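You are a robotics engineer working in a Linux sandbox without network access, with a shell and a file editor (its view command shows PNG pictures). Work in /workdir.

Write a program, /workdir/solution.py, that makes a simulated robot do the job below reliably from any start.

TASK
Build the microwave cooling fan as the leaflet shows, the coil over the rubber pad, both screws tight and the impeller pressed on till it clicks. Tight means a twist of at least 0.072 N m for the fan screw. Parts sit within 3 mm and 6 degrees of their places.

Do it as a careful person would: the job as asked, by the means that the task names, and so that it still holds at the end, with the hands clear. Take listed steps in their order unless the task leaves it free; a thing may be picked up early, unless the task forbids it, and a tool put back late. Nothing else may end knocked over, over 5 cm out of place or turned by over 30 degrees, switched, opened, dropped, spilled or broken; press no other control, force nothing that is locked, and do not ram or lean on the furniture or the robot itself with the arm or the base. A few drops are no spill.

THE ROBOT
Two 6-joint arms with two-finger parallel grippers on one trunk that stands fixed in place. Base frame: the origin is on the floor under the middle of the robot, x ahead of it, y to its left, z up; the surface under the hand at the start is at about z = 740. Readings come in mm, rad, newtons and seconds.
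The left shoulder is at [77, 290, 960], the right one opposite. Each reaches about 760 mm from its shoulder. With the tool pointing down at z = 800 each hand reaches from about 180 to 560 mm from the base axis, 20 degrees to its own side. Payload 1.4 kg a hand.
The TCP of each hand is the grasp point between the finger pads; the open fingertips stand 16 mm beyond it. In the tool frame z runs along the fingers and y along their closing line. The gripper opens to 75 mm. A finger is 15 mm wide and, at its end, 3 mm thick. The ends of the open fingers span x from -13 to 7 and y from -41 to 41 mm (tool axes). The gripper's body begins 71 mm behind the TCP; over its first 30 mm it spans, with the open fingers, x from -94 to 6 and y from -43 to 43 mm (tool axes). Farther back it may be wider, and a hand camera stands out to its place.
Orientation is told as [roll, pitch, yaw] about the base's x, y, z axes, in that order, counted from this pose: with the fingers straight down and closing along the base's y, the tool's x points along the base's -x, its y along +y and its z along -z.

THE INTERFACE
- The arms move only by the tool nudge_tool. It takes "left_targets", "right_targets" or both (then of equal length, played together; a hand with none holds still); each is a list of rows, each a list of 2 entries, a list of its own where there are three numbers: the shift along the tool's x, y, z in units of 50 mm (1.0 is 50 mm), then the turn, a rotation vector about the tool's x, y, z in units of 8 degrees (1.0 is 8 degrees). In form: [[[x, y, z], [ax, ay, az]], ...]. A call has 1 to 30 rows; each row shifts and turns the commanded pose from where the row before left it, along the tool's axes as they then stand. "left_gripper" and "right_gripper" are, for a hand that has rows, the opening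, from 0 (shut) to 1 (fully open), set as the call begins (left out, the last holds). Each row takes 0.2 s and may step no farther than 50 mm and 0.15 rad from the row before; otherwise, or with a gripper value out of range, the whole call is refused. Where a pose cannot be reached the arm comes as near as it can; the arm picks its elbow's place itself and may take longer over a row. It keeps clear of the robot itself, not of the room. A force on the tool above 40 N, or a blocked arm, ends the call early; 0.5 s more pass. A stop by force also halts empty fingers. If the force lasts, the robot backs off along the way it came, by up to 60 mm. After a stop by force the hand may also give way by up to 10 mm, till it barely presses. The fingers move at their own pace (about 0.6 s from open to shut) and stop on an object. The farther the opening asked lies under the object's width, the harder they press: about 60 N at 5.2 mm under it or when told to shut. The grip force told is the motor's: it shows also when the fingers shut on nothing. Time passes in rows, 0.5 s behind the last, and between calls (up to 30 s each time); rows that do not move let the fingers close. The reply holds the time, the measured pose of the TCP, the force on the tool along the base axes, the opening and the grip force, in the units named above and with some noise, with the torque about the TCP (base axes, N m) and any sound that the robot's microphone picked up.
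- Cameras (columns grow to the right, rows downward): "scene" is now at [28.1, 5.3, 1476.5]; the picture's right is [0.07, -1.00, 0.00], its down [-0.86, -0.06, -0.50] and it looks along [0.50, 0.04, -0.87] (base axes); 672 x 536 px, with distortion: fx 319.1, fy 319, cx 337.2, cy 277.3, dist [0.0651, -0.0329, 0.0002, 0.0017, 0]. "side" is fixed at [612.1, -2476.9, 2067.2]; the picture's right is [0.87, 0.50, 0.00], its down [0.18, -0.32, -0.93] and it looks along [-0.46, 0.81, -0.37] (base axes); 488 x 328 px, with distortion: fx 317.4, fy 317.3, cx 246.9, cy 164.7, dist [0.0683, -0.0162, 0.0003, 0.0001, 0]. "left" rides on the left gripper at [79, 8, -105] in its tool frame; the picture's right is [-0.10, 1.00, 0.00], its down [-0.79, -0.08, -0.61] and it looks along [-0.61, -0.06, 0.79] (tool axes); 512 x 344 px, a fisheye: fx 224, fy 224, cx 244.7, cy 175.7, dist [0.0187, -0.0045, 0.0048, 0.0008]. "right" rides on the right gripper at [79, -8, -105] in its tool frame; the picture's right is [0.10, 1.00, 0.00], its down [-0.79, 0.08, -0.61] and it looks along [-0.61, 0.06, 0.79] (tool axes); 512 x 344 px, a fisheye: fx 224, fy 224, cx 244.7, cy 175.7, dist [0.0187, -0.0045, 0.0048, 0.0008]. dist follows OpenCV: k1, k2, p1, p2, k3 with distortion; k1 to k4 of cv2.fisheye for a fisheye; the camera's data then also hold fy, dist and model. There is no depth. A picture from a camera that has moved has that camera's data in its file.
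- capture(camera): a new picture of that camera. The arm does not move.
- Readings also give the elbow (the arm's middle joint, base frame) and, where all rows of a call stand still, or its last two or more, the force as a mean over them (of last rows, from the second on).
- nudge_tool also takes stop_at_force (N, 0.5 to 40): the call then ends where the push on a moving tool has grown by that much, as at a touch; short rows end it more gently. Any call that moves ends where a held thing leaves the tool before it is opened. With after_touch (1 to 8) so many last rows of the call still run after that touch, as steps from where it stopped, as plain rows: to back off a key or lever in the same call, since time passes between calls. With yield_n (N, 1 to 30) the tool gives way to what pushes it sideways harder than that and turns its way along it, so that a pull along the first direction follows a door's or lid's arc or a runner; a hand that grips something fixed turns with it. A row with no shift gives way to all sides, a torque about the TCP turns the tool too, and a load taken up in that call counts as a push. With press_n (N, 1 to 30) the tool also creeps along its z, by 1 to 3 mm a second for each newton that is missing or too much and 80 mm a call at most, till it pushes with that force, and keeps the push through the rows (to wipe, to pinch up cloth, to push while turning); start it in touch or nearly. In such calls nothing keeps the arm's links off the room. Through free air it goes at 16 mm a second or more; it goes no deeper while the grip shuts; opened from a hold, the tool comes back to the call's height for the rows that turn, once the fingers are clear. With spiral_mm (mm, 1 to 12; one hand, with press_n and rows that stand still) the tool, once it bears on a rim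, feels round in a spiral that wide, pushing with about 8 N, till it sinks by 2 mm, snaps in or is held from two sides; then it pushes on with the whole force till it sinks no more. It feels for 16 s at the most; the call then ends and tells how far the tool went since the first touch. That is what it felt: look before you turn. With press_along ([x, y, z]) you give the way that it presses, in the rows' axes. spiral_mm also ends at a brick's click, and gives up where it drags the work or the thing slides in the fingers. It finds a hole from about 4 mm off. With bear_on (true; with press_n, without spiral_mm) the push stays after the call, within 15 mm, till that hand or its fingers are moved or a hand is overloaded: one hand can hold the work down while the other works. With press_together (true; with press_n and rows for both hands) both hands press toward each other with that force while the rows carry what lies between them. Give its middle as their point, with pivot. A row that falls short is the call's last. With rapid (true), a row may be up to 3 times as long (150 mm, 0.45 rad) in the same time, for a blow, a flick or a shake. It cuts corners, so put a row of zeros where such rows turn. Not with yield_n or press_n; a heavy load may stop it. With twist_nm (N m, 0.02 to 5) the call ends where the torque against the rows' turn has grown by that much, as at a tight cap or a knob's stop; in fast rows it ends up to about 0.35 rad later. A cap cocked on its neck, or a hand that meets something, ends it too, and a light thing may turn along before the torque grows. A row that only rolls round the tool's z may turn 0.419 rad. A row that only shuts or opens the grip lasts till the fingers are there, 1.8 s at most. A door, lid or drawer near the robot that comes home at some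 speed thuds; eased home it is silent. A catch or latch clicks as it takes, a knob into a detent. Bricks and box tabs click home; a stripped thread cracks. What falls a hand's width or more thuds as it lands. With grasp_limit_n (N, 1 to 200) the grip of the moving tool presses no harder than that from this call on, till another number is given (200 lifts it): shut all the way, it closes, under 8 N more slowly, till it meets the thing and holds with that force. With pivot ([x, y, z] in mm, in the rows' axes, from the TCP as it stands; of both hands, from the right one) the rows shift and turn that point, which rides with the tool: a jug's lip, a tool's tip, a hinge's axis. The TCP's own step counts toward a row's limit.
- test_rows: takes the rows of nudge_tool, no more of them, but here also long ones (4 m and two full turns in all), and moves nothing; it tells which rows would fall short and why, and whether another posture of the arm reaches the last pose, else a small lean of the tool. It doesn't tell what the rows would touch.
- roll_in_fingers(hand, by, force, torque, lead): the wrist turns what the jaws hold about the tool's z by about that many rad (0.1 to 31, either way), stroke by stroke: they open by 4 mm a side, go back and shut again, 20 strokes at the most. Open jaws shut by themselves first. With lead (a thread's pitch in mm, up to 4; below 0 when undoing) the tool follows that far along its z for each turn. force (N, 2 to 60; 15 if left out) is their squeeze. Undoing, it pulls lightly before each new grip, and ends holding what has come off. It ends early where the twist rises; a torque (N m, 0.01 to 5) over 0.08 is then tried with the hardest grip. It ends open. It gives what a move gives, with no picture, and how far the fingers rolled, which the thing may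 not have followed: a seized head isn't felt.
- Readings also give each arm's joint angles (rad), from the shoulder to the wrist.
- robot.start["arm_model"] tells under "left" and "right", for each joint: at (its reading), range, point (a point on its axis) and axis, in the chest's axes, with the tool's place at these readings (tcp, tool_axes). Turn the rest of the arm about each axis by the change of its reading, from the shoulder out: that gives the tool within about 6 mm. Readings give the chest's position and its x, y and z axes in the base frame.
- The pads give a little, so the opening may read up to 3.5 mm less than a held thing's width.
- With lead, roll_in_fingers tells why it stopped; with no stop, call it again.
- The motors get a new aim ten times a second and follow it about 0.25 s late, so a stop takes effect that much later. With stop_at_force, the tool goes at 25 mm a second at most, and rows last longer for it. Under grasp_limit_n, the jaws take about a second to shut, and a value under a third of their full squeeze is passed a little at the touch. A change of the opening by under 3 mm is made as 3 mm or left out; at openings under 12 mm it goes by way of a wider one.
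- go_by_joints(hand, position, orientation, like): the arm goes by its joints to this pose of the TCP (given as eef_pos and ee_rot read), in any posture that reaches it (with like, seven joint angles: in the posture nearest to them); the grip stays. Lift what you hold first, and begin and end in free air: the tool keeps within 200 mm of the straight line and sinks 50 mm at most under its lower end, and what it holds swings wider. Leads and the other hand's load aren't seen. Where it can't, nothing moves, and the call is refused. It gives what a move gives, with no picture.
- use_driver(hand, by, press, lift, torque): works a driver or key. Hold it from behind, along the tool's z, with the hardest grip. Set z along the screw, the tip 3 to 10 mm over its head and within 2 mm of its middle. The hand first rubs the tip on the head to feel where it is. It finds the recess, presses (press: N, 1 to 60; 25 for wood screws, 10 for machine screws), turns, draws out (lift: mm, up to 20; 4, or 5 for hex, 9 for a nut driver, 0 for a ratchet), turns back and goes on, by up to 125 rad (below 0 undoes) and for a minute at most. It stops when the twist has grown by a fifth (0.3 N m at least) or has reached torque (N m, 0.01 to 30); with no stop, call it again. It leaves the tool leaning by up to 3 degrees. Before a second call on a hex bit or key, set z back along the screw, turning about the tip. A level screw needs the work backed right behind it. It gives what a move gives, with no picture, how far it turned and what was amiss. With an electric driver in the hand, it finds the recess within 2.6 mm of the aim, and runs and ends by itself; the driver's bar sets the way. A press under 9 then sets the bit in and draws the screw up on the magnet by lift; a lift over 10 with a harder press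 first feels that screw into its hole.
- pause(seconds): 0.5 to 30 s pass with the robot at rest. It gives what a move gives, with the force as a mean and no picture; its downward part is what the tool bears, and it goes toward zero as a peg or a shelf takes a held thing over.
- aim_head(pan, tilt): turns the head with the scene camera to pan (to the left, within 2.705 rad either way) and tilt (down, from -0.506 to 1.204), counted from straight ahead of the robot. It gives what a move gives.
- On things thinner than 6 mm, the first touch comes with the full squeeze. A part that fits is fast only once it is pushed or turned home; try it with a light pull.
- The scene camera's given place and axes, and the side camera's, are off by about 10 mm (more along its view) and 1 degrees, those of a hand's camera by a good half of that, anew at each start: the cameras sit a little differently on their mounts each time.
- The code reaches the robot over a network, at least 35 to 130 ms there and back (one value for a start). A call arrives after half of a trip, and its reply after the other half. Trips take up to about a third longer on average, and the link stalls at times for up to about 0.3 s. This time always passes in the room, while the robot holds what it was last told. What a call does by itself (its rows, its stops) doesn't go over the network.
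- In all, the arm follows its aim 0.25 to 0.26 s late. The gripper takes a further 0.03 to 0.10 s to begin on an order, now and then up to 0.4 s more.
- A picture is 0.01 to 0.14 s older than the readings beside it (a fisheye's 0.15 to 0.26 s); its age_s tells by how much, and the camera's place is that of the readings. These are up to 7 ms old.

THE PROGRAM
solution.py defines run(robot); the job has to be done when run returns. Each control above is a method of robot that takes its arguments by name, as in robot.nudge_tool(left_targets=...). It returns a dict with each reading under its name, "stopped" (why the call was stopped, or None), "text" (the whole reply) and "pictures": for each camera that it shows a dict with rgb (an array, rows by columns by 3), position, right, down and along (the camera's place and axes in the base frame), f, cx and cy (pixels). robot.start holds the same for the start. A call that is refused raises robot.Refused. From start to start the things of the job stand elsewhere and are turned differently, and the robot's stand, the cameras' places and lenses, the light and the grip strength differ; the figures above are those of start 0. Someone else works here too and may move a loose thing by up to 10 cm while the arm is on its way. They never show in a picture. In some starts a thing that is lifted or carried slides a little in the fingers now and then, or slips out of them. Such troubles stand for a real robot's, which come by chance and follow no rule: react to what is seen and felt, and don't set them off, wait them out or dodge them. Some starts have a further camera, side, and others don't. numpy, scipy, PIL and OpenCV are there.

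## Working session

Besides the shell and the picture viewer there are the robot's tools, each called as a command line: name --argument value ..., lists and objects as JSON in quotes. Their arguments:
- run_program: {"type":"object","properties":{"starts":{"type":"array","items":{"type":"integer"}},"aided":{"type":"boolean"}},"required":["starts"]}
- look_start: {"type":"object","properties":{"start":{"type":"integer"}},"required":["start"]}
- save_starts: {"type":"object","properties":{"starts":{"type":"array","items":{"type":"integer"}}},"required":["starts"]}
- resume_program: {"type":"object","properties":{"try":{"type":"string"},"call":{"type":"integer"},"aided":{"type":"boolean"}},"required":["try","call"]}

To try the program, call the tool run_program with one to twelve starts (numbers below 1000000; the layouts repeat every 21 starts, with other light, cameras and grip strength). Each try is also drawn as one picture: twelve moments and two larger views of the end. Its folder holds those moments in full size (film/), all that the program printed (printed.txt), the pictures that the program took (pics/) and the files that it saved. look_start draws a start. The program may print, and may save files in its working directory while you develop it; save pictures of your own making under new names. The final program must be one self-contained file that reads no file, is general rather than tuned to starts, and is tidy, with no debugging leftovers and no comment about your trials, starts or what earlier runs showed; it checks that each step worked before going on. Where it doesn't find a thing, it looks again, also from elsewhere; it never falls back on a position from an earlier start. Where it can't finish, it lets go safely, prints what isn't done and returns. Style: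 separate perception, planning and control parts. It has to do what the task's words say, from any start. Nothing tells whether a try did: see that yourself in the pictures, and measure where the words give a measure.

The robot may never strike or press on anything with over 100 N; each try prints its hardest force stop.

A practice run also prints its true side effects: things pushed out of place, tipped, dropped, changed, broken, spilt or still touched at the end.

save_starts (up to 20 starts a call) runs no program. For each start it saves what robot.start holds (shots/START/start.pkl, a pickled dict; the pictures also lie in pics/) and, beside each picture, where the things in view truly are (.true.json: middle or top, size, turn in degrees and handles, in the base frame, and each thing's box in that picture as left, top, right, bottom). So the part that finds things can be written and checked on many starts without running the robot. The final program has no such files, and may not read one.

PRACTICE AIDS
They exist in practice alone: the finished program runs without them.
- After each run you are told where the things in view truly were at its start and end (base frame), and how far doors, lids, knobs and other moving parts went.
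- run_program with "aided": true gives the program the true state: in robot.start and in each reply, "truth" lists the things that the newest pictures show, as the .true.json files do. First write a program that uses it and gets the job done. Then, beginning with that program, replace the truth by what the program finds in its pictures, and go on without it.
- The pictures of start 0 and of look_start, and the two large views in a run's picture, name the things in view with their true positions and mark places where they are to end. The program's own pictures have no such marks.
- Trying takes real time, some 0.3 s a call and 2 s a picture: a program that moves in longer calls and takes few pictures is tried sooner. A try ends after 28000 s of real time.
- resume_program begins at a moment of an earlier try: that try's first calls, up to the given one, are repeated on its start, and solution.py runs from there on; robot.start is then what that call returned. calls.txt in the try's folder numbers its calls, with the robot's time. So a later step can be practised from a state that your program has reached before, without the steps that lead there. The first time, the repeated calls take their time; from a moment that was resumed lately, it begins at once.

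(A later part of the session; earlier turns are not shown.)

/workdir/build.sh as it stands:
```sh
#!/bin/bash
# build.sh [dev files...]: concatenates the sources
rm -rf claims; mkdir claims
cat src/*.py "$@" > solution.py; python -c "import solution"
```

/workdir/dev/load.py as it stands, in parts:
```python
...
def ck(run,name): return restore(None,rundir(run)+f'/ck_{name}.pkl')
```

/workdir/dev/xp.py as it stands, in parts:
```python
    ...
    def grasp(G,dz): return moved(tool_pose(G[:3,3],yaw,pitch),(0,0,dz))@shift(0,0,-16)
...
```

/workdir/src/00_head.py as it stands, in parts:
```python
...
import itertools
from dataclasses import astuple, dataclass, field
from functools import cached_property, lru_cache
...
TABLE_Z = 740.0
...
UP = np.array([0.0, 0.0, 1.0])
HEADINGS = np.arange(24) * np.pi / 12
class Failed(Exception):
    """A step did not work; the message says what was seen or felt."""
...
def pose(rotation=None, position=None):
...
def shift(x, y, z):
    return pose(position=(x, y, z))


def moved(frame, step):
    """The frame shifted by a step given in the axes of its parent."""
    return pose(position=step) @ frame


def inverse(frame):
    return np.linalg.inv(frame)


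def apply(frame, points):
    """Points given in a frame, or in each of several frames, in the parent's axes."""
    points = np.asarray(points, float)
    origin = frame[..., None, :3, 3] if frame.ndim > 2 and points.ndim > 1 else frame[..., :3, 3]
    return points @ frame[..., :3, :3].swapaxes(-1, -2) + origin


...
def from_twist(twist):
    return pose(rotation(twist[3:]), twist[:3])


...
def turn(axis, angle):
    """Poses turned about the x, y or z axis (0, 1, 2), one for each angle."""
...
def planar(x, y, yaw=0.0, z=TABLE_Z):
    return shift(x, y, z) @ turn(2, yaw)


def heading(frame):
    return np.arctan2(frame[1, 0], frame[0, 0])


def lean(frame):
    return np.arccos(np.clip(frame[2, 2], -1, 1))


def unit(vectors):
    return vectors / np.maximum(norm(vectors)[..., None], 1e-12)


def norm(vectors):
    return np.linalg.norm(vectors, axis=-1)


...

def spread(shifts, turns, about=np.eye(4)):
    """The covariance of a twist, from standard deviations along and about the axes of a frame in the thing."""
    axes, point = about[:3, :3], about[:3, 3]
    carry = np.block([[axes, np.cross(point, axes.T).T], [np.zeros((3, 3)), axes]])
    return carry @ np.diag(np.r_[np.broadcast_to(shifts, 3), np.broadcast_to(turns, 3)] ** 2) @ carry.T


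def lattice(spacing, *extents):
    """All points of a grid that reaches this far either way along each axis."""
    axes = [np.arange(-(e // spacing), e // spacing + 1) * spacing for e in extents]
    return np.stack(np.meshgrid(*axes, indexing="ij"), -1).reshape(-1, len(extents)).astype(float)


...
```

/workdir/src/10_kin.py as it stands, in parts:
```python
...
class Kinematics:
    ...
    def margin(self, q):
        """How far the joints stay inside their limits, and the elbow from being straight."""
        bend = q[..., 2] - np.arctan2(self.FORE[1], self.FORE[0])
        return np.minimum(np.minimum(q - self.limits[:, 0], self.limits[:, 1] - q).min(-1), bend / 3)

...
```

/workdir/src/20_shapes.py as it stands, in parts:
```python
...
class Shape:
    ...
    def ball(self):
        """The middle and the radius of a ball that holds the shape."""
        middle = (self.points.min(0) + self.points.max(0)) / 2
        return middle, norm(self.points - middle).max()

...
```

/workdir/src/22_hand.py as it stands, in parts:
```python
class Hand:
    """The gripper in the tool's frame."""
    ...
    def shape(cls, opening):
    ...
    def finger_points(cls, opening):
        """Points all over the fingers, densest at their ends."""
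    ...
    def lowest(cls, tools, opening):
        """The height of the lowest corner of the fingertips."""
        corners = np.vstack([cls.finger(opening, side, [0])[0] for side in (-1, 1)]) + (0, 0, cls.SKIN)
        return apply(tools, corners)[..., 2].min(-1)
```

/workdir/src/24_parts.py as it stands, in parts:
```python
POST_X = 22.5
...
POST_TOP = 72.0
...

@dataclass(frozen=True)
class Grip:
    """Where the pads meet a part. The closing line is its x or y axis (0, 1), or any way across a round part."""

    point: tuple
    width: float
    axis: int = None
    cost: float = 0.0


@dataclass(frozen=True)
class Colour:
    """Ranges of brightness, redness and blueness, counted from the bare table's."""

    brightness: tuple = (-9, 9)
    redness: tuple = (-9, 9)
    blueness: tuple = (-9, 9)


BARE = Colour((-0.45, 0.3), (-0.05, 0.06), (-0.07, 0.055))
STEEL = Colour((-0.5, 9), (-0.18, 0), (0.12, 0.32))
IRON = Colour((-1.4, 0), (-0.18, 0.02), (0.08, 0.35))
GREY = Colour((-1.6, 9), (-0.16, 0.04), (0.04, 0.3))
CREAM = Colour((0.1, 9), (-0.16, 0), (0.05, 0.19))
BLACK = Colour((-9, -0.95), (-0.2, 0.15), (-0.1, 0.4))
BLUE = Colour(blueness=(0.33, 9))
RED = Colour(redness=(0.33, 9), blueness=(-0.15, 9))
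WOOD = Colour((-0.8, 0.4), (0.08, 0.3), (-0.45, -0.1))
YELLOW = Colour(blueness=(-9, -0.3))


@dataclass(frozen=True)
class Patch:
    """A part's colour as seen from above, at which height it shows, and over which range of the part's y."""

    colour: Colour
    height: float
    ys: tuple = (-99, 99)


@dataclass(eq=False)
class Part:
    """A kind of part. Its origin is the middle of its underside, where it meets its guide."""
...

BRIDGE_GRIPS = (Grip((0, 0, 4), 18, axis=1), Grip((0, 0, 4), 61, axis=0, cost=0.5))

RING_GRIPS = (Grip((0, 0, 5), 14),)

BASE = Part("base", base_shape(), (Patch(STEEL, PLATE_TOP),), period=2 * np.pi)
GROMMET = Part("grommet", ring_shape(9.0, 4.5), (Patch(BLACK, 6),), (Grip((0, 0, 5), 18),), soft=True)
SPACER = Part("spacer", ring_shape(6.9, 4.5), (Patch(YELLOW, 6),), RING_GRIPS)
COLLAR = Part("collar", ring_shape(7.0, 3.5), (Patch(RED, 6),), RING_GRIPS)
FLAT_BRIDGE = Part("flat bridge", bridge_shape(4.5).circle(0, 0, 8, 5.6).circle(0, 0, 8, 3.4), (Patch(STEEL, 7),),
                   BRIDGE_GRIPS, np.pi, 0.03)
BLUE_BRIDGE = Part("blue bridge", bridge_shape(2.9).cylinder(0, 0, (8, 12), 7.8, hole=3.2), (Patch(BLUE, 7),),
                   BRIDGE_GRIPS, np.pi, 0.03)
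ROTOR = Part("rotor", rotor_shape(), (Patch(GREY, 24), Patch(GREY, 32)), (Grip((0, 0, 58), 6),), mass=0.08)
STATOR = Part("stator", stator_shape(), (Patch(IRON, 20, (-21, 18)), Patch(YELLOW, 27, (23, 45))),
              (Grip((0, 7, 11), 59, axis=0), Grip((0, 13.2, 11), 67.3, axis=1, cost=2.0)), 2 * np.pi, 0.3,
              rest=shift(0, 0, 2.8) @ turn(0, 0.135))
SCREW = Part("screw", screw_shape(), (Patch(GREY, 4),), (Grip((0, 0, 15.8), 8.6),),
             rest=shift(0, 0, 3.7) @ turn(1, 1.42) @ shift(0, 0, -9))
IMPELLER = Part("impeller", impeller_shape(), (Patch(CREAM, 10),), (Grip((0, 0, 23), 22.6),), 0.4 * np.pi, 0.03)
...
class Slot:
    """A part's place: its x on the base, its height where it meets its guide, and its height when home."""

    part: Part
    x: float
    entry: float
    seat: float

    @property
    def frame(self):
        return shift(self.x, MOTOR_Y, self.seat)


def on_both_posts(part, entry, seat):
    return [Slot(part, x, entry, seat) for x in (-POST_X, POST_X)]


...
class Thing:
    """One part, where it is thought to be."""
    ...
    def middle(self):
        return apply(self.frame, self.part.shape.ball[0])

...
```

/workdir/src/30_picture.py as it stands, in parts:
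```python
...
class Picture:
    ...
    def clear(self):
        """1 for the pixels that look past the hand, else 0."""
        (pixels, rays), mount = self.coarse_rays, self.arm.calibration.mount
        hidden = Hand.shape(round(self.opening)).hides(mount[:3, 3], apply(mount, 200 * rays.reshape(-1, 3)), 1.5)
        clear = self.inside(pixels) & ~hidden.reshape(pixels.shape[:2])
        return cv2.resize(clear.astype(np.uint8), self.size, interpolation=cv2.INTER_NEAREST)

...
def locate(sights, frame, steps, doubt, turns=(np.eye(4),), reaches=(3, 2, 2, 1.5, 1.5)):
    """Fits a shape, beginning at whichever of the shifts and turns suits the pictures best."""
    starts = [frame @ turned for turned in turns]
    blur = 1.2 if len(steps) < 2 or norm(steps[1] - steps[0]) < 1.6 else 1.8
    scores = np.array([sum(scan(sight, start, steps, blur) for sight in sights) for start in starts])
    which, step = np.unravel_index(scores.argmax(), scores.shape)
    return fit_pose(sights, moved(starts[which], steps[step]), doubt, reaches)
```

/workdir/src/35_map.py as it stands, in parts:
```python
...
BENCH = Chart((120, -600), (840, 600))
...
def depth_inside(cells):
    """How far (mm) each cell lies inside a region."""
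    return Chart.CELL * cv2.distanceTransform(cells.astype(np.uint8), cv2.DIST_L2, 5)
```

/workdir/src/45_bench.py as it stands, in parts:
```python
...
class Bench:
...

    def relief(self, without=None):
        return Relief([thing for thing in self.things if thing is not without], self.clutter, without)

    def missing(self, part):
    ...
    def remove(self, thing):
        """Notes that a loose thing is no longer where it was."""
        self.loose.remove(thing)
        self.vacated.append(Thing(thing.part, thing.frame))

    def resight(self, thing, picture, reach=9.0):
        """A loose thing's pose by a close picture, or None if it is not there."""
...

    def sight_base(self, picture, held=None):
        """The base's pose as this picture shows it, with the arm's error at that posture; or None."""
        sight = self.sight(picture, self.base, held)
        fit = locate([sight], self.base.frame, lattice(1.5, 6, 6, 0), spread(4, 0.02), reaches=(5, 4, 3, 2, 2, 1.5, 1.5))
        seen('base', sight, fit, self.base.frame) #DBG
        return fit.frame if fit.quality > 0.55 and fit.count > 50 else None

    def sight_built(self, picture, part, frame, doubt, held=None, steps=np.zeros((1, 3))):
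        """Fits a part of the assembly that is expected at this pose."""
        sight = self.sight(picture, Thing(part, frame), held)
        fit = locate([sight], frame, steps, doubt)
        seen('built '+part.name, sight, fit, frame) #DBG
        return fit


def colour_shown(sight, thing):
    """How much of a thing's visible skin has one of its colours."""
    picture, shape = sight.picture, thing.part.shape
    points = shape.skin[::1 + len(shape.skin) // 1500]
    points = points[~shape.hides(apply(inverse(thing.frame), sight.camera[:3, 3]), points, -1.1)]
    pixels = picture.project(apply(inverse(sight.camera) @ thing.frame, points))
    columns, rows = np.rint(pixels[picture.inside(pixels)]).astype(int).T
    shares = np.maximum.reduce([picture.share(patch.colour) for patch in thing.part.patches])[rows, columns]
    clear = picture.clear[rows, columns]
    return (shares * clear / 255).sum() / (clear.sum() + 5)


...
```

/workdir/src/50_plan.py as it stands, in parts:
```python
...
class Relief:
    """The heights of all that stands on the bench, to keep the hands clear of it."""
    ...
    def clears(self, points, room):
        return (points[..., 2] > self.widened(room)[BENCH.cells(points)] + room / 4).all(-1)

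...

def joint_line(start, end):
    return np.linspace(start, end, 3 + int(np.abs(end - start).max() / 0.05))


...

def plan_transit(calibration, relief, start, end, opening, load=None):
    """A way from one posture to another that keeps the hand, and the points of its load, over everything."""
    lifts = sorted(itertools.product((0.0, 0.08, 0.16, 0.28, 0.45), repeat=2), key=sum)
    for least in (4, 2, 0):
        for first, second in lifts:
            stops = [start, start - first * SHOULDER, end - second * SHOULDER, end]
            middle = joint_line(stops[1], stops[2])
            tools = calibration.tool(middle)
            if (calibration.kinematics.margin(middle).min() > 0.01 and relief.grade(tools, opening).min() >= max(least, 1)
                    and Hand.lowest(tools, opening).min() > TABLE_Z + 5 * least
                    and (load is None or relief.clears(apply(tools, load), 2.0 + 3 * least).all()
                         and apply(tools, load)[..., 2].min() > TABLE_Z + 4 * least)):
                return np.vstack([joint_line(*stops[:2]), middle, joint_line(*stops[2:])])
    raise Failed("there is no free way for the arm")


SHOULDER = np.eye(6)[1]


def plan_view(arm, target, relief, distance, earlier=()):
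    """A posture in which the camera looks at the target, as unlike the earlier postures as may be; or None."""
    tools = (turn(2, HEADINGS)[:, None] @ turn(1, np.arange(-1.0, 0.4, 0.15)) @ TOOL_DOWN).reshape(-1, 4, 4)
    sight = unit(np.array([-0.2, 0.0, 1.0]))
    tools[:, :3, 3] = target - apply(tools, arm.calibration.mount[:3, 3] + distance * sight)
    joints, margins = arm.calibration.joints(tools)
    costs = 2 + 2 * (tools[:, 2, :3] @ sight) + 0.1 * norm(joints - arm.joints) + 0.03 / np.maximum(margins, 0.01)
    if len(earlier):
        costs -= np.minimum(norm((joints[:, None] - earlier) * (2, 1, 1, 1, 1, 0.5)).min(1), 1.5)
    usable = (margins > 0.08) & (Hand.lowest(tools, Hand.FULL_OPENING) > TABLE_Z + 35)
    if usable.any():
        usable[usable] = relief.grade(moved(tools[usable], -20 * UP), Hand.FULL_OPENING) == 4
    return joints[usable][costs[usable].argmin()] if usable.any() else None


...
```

View /workdir/v/a.png

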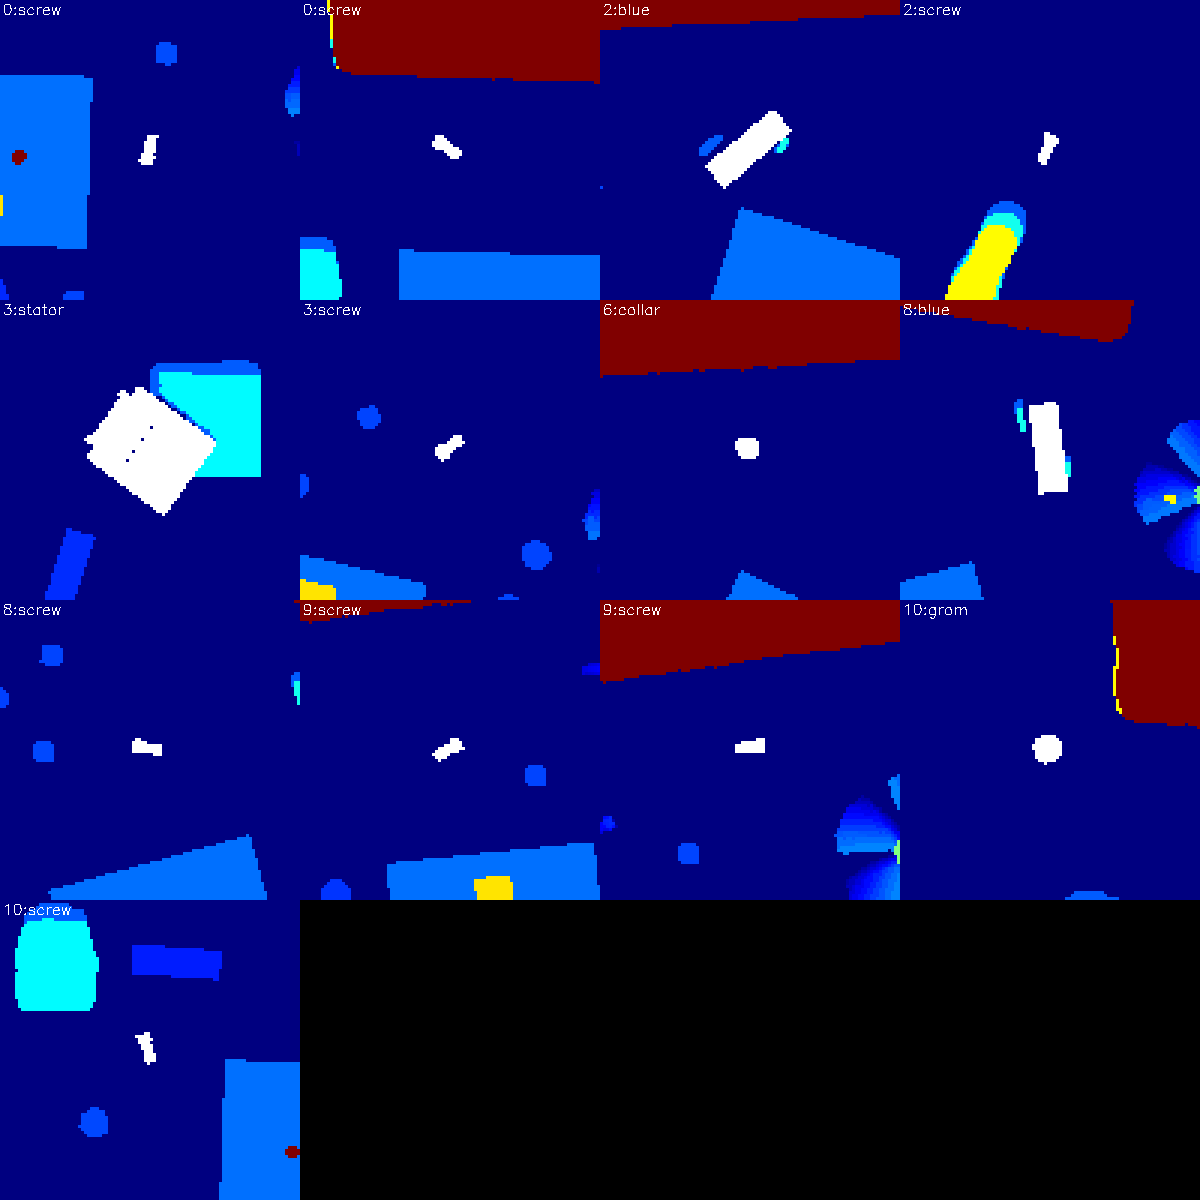

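```bash
cd /workdir && df -h . | tail -1 && python - <<'E'
import json,glob,numpy as np
seen={}
for k in range(40):
    for f in glob.glob(f'shots/{k}/pics/*.true.json'):
        t=json.load(open(f)); t=t['things'] if isinstance(t,dict) else t
        for x in t:
            if 'leaflet' in x['name'] or x['name']=='fan base': seen[(k%21,k,x['name'])]=(x['centre'],x['size'],x['yaw'])
for l in range(21):
    out=[]
    for (a,k,n),v in sorted(seen.items()):
        if a==l:
            if n=='fan base': out.append('%d base(%d,%d,%d)'%(k,*v[0][:2],v[2]))
            else:
                c=np.array(v[0][:2]); y=np.radians(v[2]); R=np.array([[np.cos(y),-np.sin(y)],[np.sin(y),np.cos(y)]]); P=c+np.array([[i*v[1][0]/2,j*v[1][1]/2] for i in(-1,1) for j in(-1,1)])@R.T
                out.append('LEAF near corner %s size %s'%(P[P[:,0].argmin()].round(),v[1]))
    print(l,*out)
E
```

```text
/dev/vda        252G  2.5G   79G   4% /
0 0 base(529,-91,88) 21 base(529,-91,88)
1 1 base(462,-37,-91) 22 base(462,-37,-91)
2 2 base(528,-120,75) 23 base(528,-120,75)
3 3 base(467,5,-104) 24 base(467,5,-104)
4 4 base(453,-78,-136) LEAF near corner [ 398. -338.] size [420.0, 193.0, 265.0] 25 base(453,-78,-136)
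5 5 base(362,-56,51) 26 base(362,-56,51)
6 6 base(529,38,-24) 27 base(529,38,-24)
7 7 base(488,-106,95) 28 base(488,-106,95)
8 8 base(494,92,107) 29 base(494,92,107)
9 9 base(459,21,-86) 30 base(459,21,-86)
10 10 base(484,-38,-93) 31 base(484,-38,-93)
11 11 base(341,111,6) 32 base(341,111,6)
12 12 base(545,30,90) 33 base(545,31,90)
13 13 base(441,102,147) 34 base(441,102,147)
14 14 base(547,-111,10) 35 base(547,-111,10)
15 15 base(421,-202,89) 36 base(421,-202,89)
16 16 base(510,18,162) 37 base(510,18,162)
17 17 base(470,100,3) 38 base(470,100,3)
18 18 base(545,25,-179) 39 base(545,25,-179)
19 19 base(472,-26,170)
20 20 base(512,2,-6)
```

```bash
cd /workdir && python - <<'E'
def sub(f,a,b,n=1):
    s=open(f).read(); assert s.count(a)>=1,(f,a); open(f,'w').write(s.replace(a,b) if n==0 else s.replace(a,b,n))
# parts
f='src/24_parts.py'
sub(f,'''    """Where the pads meet a part. The closing line is its x or y axis (0, 1), or any way across a round part."""

    point: tuple
    width: float
    axis: int = None
    cost: float = 0.0
''','''    """Where the pads meet a part. The closing line is its x or y axis (0, 1), or any way across a round part.

    To merely bring the part nearer, the line may be askew by the swivel: the part turns as the fingers shut.
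    """

    point: tuple
    width: float
    axis: int = None
    cost: float = 0.0
    swivel: float = 0.0
''')
sub(f,"BRIDGE_GRIPS = (Grip((0, 0, 4), 18, axis=1), Grip((0, 0, 4), 61, axis=0, cost=0.5))\n\n","BRIDGE_GRIPS = (Grip((0, 0, 4), 18, axis=1, swivel=0.6), Grip((0, 0, 4), 61, axis=0, cost=0.5))\n")
sub(f,"(Grip((0, 0, 15.8), 8.6),),","(Grip((0, 0, 15.8), 8.6, swivel=1.5),),")
sub(f,'''    """A part's place: its x on the base, its height where it meets its guide, and its height when home."""

    part: Part
    x: float
''','''    """A part's place: what guides it in, its x on the base, its height where it meets the guide and when home."""

    part: Part
    guide: Part
    x: float
''')
s=open(f).read(); i=s.index('def on_both_posts'); j=s.index('@dataclass(eq=False)\nclass Thing')
s=s[:i]+'''def on_both_posts(part, guide, entry, seat):
    return [Slot(part, guide, x, entry, seat) for x in (-POST_X, POST_X)]


SHAFT_TOP = 106.0
LEAFLET = [
    *on_both_posts(GROMMET, BASE, POST_TOP, 12),
    Slot(FLAT_BRIDGE, BASE, 0, POST_TOP, 22),
    *on_both_posts(SPACER, BASE, POST_TOP, 30),
    Slot(ROTOR, FLAT_BRIDGE, 0, 30, SHAFT_TOP - 82),
    Slot(STATOR, BASE, 0, POST_TOP, 40),
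    *on_both_posts(SPACER, BASE, POST_TOP, 60),
    Slot(BLUE_BRIDGE, ROTOR, 0, SHAFT_TOP, 70),
    *on_both_posts(SCREW, BLUE_BRIDGE, 78, 71),
    Slot(COLLAR, ROTOR, 0, SHAFT_TOP, 82),
    Slot(IMPELLER, ROTOR, 0, SHAFT_TOP, 92),
]


'''+s[j:]
open(f,'w').write(s)
sub('src/00_head.py','''def spread(''','''def along_ray(frame, eye, rise):
    """The frame moved along the line of sight from the eye, so that it rises by this much."""
    way = frame[:3, 3] - eye
    return moved(frame, way * rise / way[2])


def spread(''')
sub('src/00_head.py',"from dataclasses import astuple, dataclass, field","from dataclasses import astuple, dataclass, field, replace")
# bench
f='src/45_bench.py'
sub(f,'''    def relief(self, without=None):
        return Relief([thing for thing in self.things if thing is not without], self.clutter, without)
''','''    def relief(self, without=None, lenient=False):
        """What the hands must clear. Lenient: whatever unknown lies close round the thing left out is taken as low."""
        clutter = self.clutter.copy()
        if lenient:
            clutter[(norm(BENCH.centres() - without.middle[:2]) < without.radius + 25) & (clutter < TABLE_Z + 100)] = 0
        return Relief([thing for thing in self.things if thing is not without], clutter, without)

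    def entry(self, slot):
        """Where a part's origin meets its guide as that truly stands, in the base's frame."""
        point = apply(slot.frame, (slot.entry - slot.seat) * UP)
        for thing, its_slot in zip(self.built, LEAFLET):
            if thing.part is slot.guide:
                return apply(thing.frame @ inverse(its_slot.frame), point)
        return point
''')
sub(f,'''        self.vacated.append(Thing(thing.part, thing.frame))
''','''        self.vacated.append(Thing(thing.part, thing.frame))
        self.bare |= norm(BENCH.centres() - thing.middle[:2]) < thing.radius + 6
''')
s=open(f).read(); i=s.index('    def sight_base'); j=s.index('def colour_shown')
s=s[:i]+'''    def sight_base(self, picture, held=None):
        """The base's pose as this picture shows it, with the arm's error at that posture; or None."""
        sight = self.sight(picture, self.base, held)
        fit = locate([sight], self.base.frame, lattice(1.5, 6, 6, 0), spread(4, 0.02), reaches=(5, 4, 3, 2, 2, 1.5, 1.5))
        seen('base', sight, fit, self.base.frame) #DBG
        if fit.quality < 0.55 or fit.count < 40:
            return None
        self.base.frame = planar(*fit.frame[:2, 3], heading(fit.frame))
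        return fit.frame

    def sight_built(self, picture, base, thing, held=None):
        """Follows a built part within its play. Returns the fit and how much of the part's colour shows."""
        frame = base @ thing.frame
        sight = self.sight(picture, Thing(thing.part, frame), held)
        play = spread(0.1, (0.012, 0.012, 1e-3)) if thing.part is ROTOR else spread((0.3, 0.3, 0.3), (1e-3, 1e-3, 0.02))
        leans = [from_twist(np.r_[0, 0, 0, step, 0]) for step in lattice(0.015, 0.031, 0.031)] if thing.part is ROTOR else [np.eye(4)]
        fit = locate([sight], frame, np.zeros((1, 3)), play, leans)
        colour = colour_shown(sight, Thing(thing.part, fit.frame))
        seen('built '+thing.part.name, sight, fit, frame, 'colour %.2f'%colour) #DBG
        if fit.quality > 0.5:
            thing.frame = inverse(base) @ fit.frame
        return fit, colour


'''+s[j:]
open(f,'w').write(s)
# planner
f='src/50_plan.py'
s=open(f).read()
i=s.index('def plan_transit'); j=s.index('def plan_view')
s=s[:i]+'''def plan_transit(calibration, relief, start, end, opening, load=None):
    """A way from one posture to another that keeps the hand, and the points of its load, over everything."""
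    def is_free(path, grade, room):
        tools = calibration.tool(path)
        points = apply(tools, Hand.finger_points(round(opening))[::9] if load is None else load.points)
        return (calibration.kinematics.margin(path).min() > 0.01 and relief.grade(tools, opening).min() >= grade
                and relief.clears(points, room).all() and points[..., 2].min() > TABLE_Z + room)

    lifts = sorted(itertools.product((0.0, 0.08, 0.16, 0.28, 0.45), repeat=2), key=sum)
    for grade, room in ((4, 14.0), (2, 8.0), (1, 2.0)):
        for first, second in lifts:
            stops = [start, start - first * SHOULDER, end - second * SHOULDER, end]
            up, across, down = (joint_line(*pair) for pair in zip(stops, stops[1:]))
            if is_free(across, grade, room) and (grade == 1 or is_free(np.vstack([up[1:], down[:-1]]), 1, 2.0)):
                return np.vstack([up, across, down])
    raise Failed("there is no free way for the arm")


'''+s[j:]
s=s.replace('def joint_line(start, end):','SHOULDER = np.eye(6)[1]\n\n\ndef joint_line(start, end):')
i=s.index('@dataclass\nclass Grasp')
s=s[:i]+'''@dataclass
class Grasp:
    """How a hand takes a thing: the thing's pose in the tool's frame, and how wide the fingers come."""

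    arm: object
    thing: Thing
    grip: Grip
    in_hand: np.ndarray
    on_table: bool = False
    askew: float = 0.0
    opening: float = 0.0
    cost: float = 0.0

    @property
    def tool(self):
        return self.thing.frame @ inverse(self.in_hand)


@dataclass
class Transfer:
    """A grasp and the pose to which it brings the thing: into its slot, or to a better place on the table."""

    grasp: Grasp
    goal: np.ndarray
    cost: float
    relay: bool = False


PITCHES = np.r_[-0.8, -0.76, np.arange(-0.7, 0.75, 0.1)]
PICK_HOVER = 32.0
PLACE_HOVER = 24.0
RELEASE_ROOM = 7.0
HANDY_SPOT = np.array([340.0, 0.0])


def closing_lines(frame, grip):
    if grip.axis is not None:
        lines = frame[:3, grip.axis] * np.array([[1], [-1]])
    elif abs(frame[2, 2]) > 0.9:
        lines = np.c_[np.cos(HEADINGS), np.sin(HEADINGS)] @ frame[:3, :2].T
    else:
        lines = unit(np.cross(UP, frame[:3, 2])) * np.array([[1], [-1]])
    return lines[np.abs(lines[:, 2]) < 0.45]


def list_grasps(arm, thing, rough):
    grasps = []
    for grip in thing.part.grips:
        for askew, line in itertools.product(lattice(0.25, grip.swivel * rough)[:, 0], closing_lines(thing.frame, grip)):
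            line = apply(turn(2, askew), line)
            down = unit(line * line[2] - UP)
            point = thing.middle if askew else apply(thing.frame, grip.point)
            tools = pose(np.c_[np.cross(line, down), line, down], point) @ turn(1, PITCHES) @ shift(*-Hand.PAD)
            depths = TABLE_Z - Hand.lowest(tools, grip.width)
            grasps += [Grasp(arm, thing, grip, inverse(moved(tool, depth * UP * (depth > -2))) @ thing.frame, depth > -2, askew)
                       for tool, depth in zip(tools, depths)]
    return grasps


def posture_cost(arm, tools, rise):
    """What speaks against these poses of the hand, each with the line above it; infinite if out of reach."""
    joints, margins = arm.calibration.joints(tools)
    margins = np.minimum(margins, arm.calibration.joints(moved(tools, rise * UP))[1])
    tilt = np.arccos(np.clip(-tools[..., 2, 2], -1, 1))
    return np.where(margins > 0.025, 0.04 / np.maximum(margins, 0.025) + tilt ** 2, np.inf), joints


def usable_grasps(arm, thing, relief, rough=False):
    """The grasps that this arm reaches, each with the opening that leaves most room."""
    usable = []
    for (grip, askew), group in itertools.groupby(list_grasps(arm, thing, rough), lambda grasp: (grasp.grip, grasp.askew)):
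        grasps = list(group)
        tools = thing.frame @ inverse(np.array([grasp.in_hand for grasp in grasps]))
        costs = posture_cost(arm, tools, PICK_HOVER)[0] + grip.cost + abs(askew)
        near = np.flatnonzero(np.isfinite(costs))
        if len(near):
            openings = np.minimum(grip.width + np.array([22, 15, 10]) + 20 * min(abs(askew), 0.6), Hand.FULL_OPENING)
            penalties = np.array([Relief.PENALTY[relief.grade(moved(tools[near], 2 * UP), opening)] for opening in openings])
            usable += [replace(grasps[i], opening=openings[each.argmin()], cost=costs[i] + each.min())
                       for i, each in zip(near, penalties.T) if np.isfinite(each.min())]
    return usable


def plan_transfer(grasps, goals, relief, rise, goal_costs=0.0, precise=False):
    """The best pair of a grasp, all being by one arm, and a goal pose of the thing; or None."""
    if not grasps:
        return None
    tools = goals @ inverse(np.array([grasp.in_hand for grasp in grasps]))[:, None]
    costs, joints = posture_cost(grasps[0].arm, tools, rise)
    costs += np.array([grasp.cost for grasp in grasps])[:, None] + goal_costs
    costs += 0.6 * precise * np.cos(joints[..., 5]) ** 2
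    widths = np.array([grasp.grip.width for grasp in grasps])
    best = Transfer(None, None, np.inf)
    order = np.argsort(costs, axis=None)[:3000]
    for batch in np.array_split(order, 1 + len(order) // 100):
        rows, columns = np.unravel_index(batch, costs.shape)
        totals = costs[rows, columns]
        if not totals[0] < best.cost:
            break
        for width in set(widths[rows[np.isfinite(totals)]]):
            same = (widths[rows] == width) & np.isfinite(totals)
            opening = min(width + RELEASE_ROOM, Hand.FULL_OPENING)
            totals[same] += Relief.PENALTY[relief.grade(moved(tools[rows[same], columns[same]], 4 * UP), opening)]
        k = totals.argmin()
        if totals[k] < best.cost:
            best = Transfer(grasps[rows[k]], goals[columns[k]], totals[k])
    return best if best.grasp else None


def plan_fitting(grasps, slot, base, relief):
    """The best way to bring a thing straight into its slot, or None."""
    angles = np.arange(0, 2 * np.pi - 0.01, slot.part.period) if slot.part.keyed else HEADINGS
    return plan_transfer(grasps, base @ slot.frame @ turn(2, angles), relief, slot.entry - slot.seat + PLACE_HOVER, precise=True)


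def free_spots(bench, relief, radius, count):
    """Roomy places on the bare table that both arms reach well."""
    centres = BENCH.centres()
    room = depth_inside(bench.bare & (relief.heights == 0)) - radius
    costs = norm(centres - HANDY_SPOT) / 120 - np.minimum(room, 45) / 15 + 100 * (room < 12)
    spots = []
    for _ in range(count):
        spots.append(centres[np.unravel_index(costs.argmin(), costs.shape)])
        costs[norm(centres - spots[-1]) < 110] = np.inf
    return spots


def plan_relay(grasp_sets, arms, bench, relief, slot):
    """The best way to set a thing down where it is easier to bring into its slot, or None."""
    part, goals, goal_costs = slot.part, [], []
    is_round = not part.keyed and lean(part.rest) < 1
    for spot in free_spots(bench, relief, part.shape.ball[1], 2):
        for index, yaw in enumerate(HEADINGS):
            thing = Thing(part, planar(0, 0, yaw) @ part.rest)
            thing.frame = moved(thing.frame, np.r_[spot - thing.middle[:2], 0])
            if index == 0 or not is_round:
                onward = cheapest(plan_fitting(usable_grasps(arm, thing, relief), slot, bench.base.frame, relief) for arm in arms)
            goals.append(thing.frame)
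            goal_costs.append(onward.cost if onward else 12.0)
    best = cheapest(plan_transfer(grasps, np.array(goals), relief, PICK_HOVER, np.array(goal_costs)) for grasps in grasp_sets)
    return best and replace(best, relay=True, cost=0.5 * best.cost + 1.5)


def plan_fetch(arms, bench, slot):
    """The best next move toward filling a slot, or None."""
    things, options = [thing for thing in bench.loose if thing.part is slot.part], []
    for lenient, relay in itertools.product((False, True), repeat=2):
        for thing in things:
            relief = bench.relief(thing, lenient)
            sets = [usable_grasps(arm, thing, relief, rough=relay) for arm in arms]
            best = (plan_relay(sets, arms, bench, relief, slot) if relay and any(sets) else
                    cheapest(plan_fitting(grasps, slot, bench.base.frame, relief) for grasps in sets))
            options.append(best and replace(best, cost=best.cost + lenient))
        if cheapest(options) and cheapest(options).cost < 2.2 + 1.5 * relay + lenient:
            break
    return cheapest(options)


def cheapest(transfers):
    return min(filter(None, transfers), key=lambda transfer: transfer.cost, default=None)
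'''
open(f,'w').write(s)
E
./build.sh && cat > dev/g1.py <<'E'
exec(open('/workdir/dev/p7.py').read().split("if __name__")[0])
def tilt(T): return np.arccos(-T[2,2])*np.sign(T[2,0]+1e-9)
for k in map(int,sys.argv[1:]):
    arms,b,T=ck(f'016_start{k}','bench'); t0=time.process_time(); print('LAYOUT',k,b.base.frame[:2,3],'%.2f'%heading(b.base.frame))
    for slot in LEAFLET:
        for _ in range(3):
            tr=plan_fetch(list(arms.values()),b,slot)
            if not tr: print('  %-12s NONE'%slot.part.name,[t.middle for t in b.loose if t.part is slot.part]); break
            g=tr.grasp; tool=tr.goal@inverse(g.in_hand); q=g.arm.calibration.joints(tool)[0]
            if tr.relay or tr.cost>1.7: print('  %-12s %s %s cost %.1f (pick %.1f open %d askew %.2f) tilt pick %.2f place %.2f J6 %.1f grip %d'%(slot.part.name,g.arm.side[0],'RELAY' if tr.relay else '',tr.cost,g.cost,g.opening,g.askew,tilt(g.tool),tilt(tool),q[5],g.grip.width),tr.goal[:2,3])
            b.remove(g.thing)
            if not tr.relay: break
            b.loose.append(Thing(slot.part,tr.goal))
        b.built.append(Thing(slot.part,slot.frame))
    print('  cpu %.1f'%(time.process_time()-t0))
E
python dev/g1.py 0 1 2 3 4 5 6 7 8 9 10
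```

```text
LAYOUT 0 [537.87 -89.96] 1.54
  grommet      l  cost 2.7 (pick 1.2 open 40 askew -0.00) tilt pick -0.76 place -0.76 J6 -0.6 grip 18 [541.3  -67.56]
  stator       l  cost 1.8 (pick 0.3 open 75 askew -0.00) tilt pick -0.50 place -0.69 J6 -0.7 grip 59 [540.57 -90.04]
  screw        NONE [array([665.58, -54.36, 743.41])]
  cpu 4.4
LAYOUT 1 [460.4  -32.69] -1.58
  screw        r  cost 1.9 (pick 0.4 open 30 askew -0.00) tilt pick 0.40 place -1.02 J6 1.3 grip 8 [457.99 -10.16]
  screw        r RELAY cost 2.2 (pick 0.1 open 30 askew 0.00) tilt pick 0.00 place -0.00 J6 1.7 grip 8 [268.55 -55.3 ]
  cpu 6.1
LAYOUT 2 [ 507.9 -142.7] 1.26
  stator       l  cost 1.9 (pick 0.3 open 75 askew -0.00) tilt pick -0.50 place -0.69 J6 -0.4 grip 59 [ 510.47 -143.53]
  spacer       l  cost 2.1 (pick 0.6 open 36 askew -0.00) tilt pick -0.70 place -0.70 J6 0.3 grip 14 [ 517.4  -122.13]
  blue bridge  r RELAY cost 3.7 (pick 1.1 open 50 askew 0.50) tilt pick -0.60 place -0.60 J6 0.0 grip 18 [367.  31.]
  screw        r RELAY cost 2.4 (pick 0.2 open 30 askew 0.00) tilt pick -0.20 place -0.20 J6 -1.8 grip 8 [350.7    8.55]
  cpu 6.8
LAYOUT 3 [462.87  10.46] -1.81
  stator       l  cost 2.2 (pick 0.1 open 75 askew -0.00) tilt pick -0.21 place -0.24 J6 -0.4 grip 59 [460.25  11.09]
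  screw        r RELAY cost 2.8 (pick 1.3 open 42 askew -0.75) tilt pick 0.30 place 0.30 J6 1.6 grip 8 [347.59  -3.3 ]
  cpu 4.1
LAYOUT 4 [448.61 -94.7 ] -2.43
  stator       l  cost 1.8 (pick 0.5 open 75 askew -0.00) tilt pick -0.60 place -0.41 J6 0.0 grip 59 [446.84 -92.66]
  cpu 2.5
LAYOUT 5 [367.87 -45.46] 0.92
  cpu 2.1
LAYOUT 6 [522.02  28.56] -0.45
  grommet      l  cost 1.9 (pick 0.7 open 40 askew -0.00) tilt pick -0.70 place -0.70 J6 0.9 grip 18 [541.12  16.37]
  stator       l RELAY cost 2.5 (pick 0.1 open 75 askew -0.00) tilt pick 0.01 place -0.05 J6 1.4 grip 59 [380.66 122.02]
  stator       r  cost 1.8 (pick 0.6 open 75 askew -0.00) tilt pick -0.70 place -0.56 J6 -0.5 grip 59 [520.85  26.13]
  spacer       l  cost 2.5 (pick 1.0 open 36 askew -0.00) tilt pick -0.70 place -0.70 J6 -0.1 grip 14 [541.12  16.37]
  blue bridge  r  cost 2.1 (pick 0.6 open 40 askew -0.00) tilt pick -0.70 place -0.70 J6 1.0 grip 18 [520.85  26.13]
  screw        l RELAY cost 2.4 (pick 0.1 open 30 askew 0.00) tilt pick -0.20 place -0.20 J6 1.4 grip 8 [355.45 104.7 ]
  collar       NONE [array([691.37,  45.81, 744.58])]
  cpu 7.0
LAYOUT 7 [ 472.25 -107.94] 1.65
  flat bridge  r  cost 2.2 (pick 1.0 open 75 askew -0.00) tilt pick -0.50 place -0.50 J6 0.3 grip 61 [ 474.94 -107.73]
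  spacer       l  cost 1.9 (pick 0.8 open 36 askew -0.00) tilt pick -0.50 place -0.50 J6 0.7 grip 14 [473.22 -85.3 ]
  screw        r  cost 2.1 (pick 0.2 open 30 askew -0.00) tilt pick 0.20 place -1.22 J6 1.4 grip 8 [473.22 -85.3 ]
  cpu 3.4
LAYOUT 8 [503.59  81.34] 1.84
  stator       l RELAY cost 2.1 (pick 0.1 open 75 askew -0.00) tilt pick 0.04 place -0.04 J6 1.6 grip 59 [391.96  37.96]
  spacer       l  cost 1.7 (pick 0.8 open 36 askew -0.00) tilt pick -0.70 place -0.70 J6 1.6 grip 14 [500.21 103.74]
  blue bridge  r RELAY cost 3.0 (pick 1.4 open 45 askew 0.25) tilt pick -0.70 place -0.70 J6 0.0 grip 18 [383.  29.]
  screw        l RELAY cost 3.1 (pick 1.5 open 42 askew 0.75) tilt pick -0.60 place -0.60 J6 0.0 grip 8 [367.3  100.41]
  cpu 7.2
LAYOUT 9 [454.66  35.4 ] -1.47
  stator       l RELAY cost 2.1 (pick 0.1 open 75 askew -0.00) tilt pick 0.01 place -0.06 J6 1.5 grip 59 [314.04  -9.96]
  screw        l RELAY cost 2.5 (pick 0.4 open 30 askew 0.00) tilt pick -0.50 place -0.50 J6 0.8 grip 8 [339.     7.89]
  screw        r RELAY cost 3.3 (pick 1.9 open 42 askew -1.25) tilt pick -0.70 place -0.70 J6 0.8 grip 8 [341.3    7.59]
  cpu 10.4
LAYOUT 10 [475.83 -31.57] -1.61
  grommet      NONE [array([734.86, 177.26, 744.69])]
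  flat bridge  l  cost 2.0 (pick 1.0 open 71 askew -0.00) tilt pick -0.50 place -0.50 J6 -0.6 grip 61 [473.13 -31.48]
  stator       l RELAY cost 2.6 (pick 0.7 open 75 askew -0.00) tilt pick -0.51 place -0.56 J6 0.5 grip 59 [358.28  -1.24]
  screw        l RELAY cost 2.3 (pick 0.3 open 30 askew 0.00) tilt pick -0.30 place -0.30 J6 1.0 grip 8 [349.3    7.59]
  cpu 6.5
```

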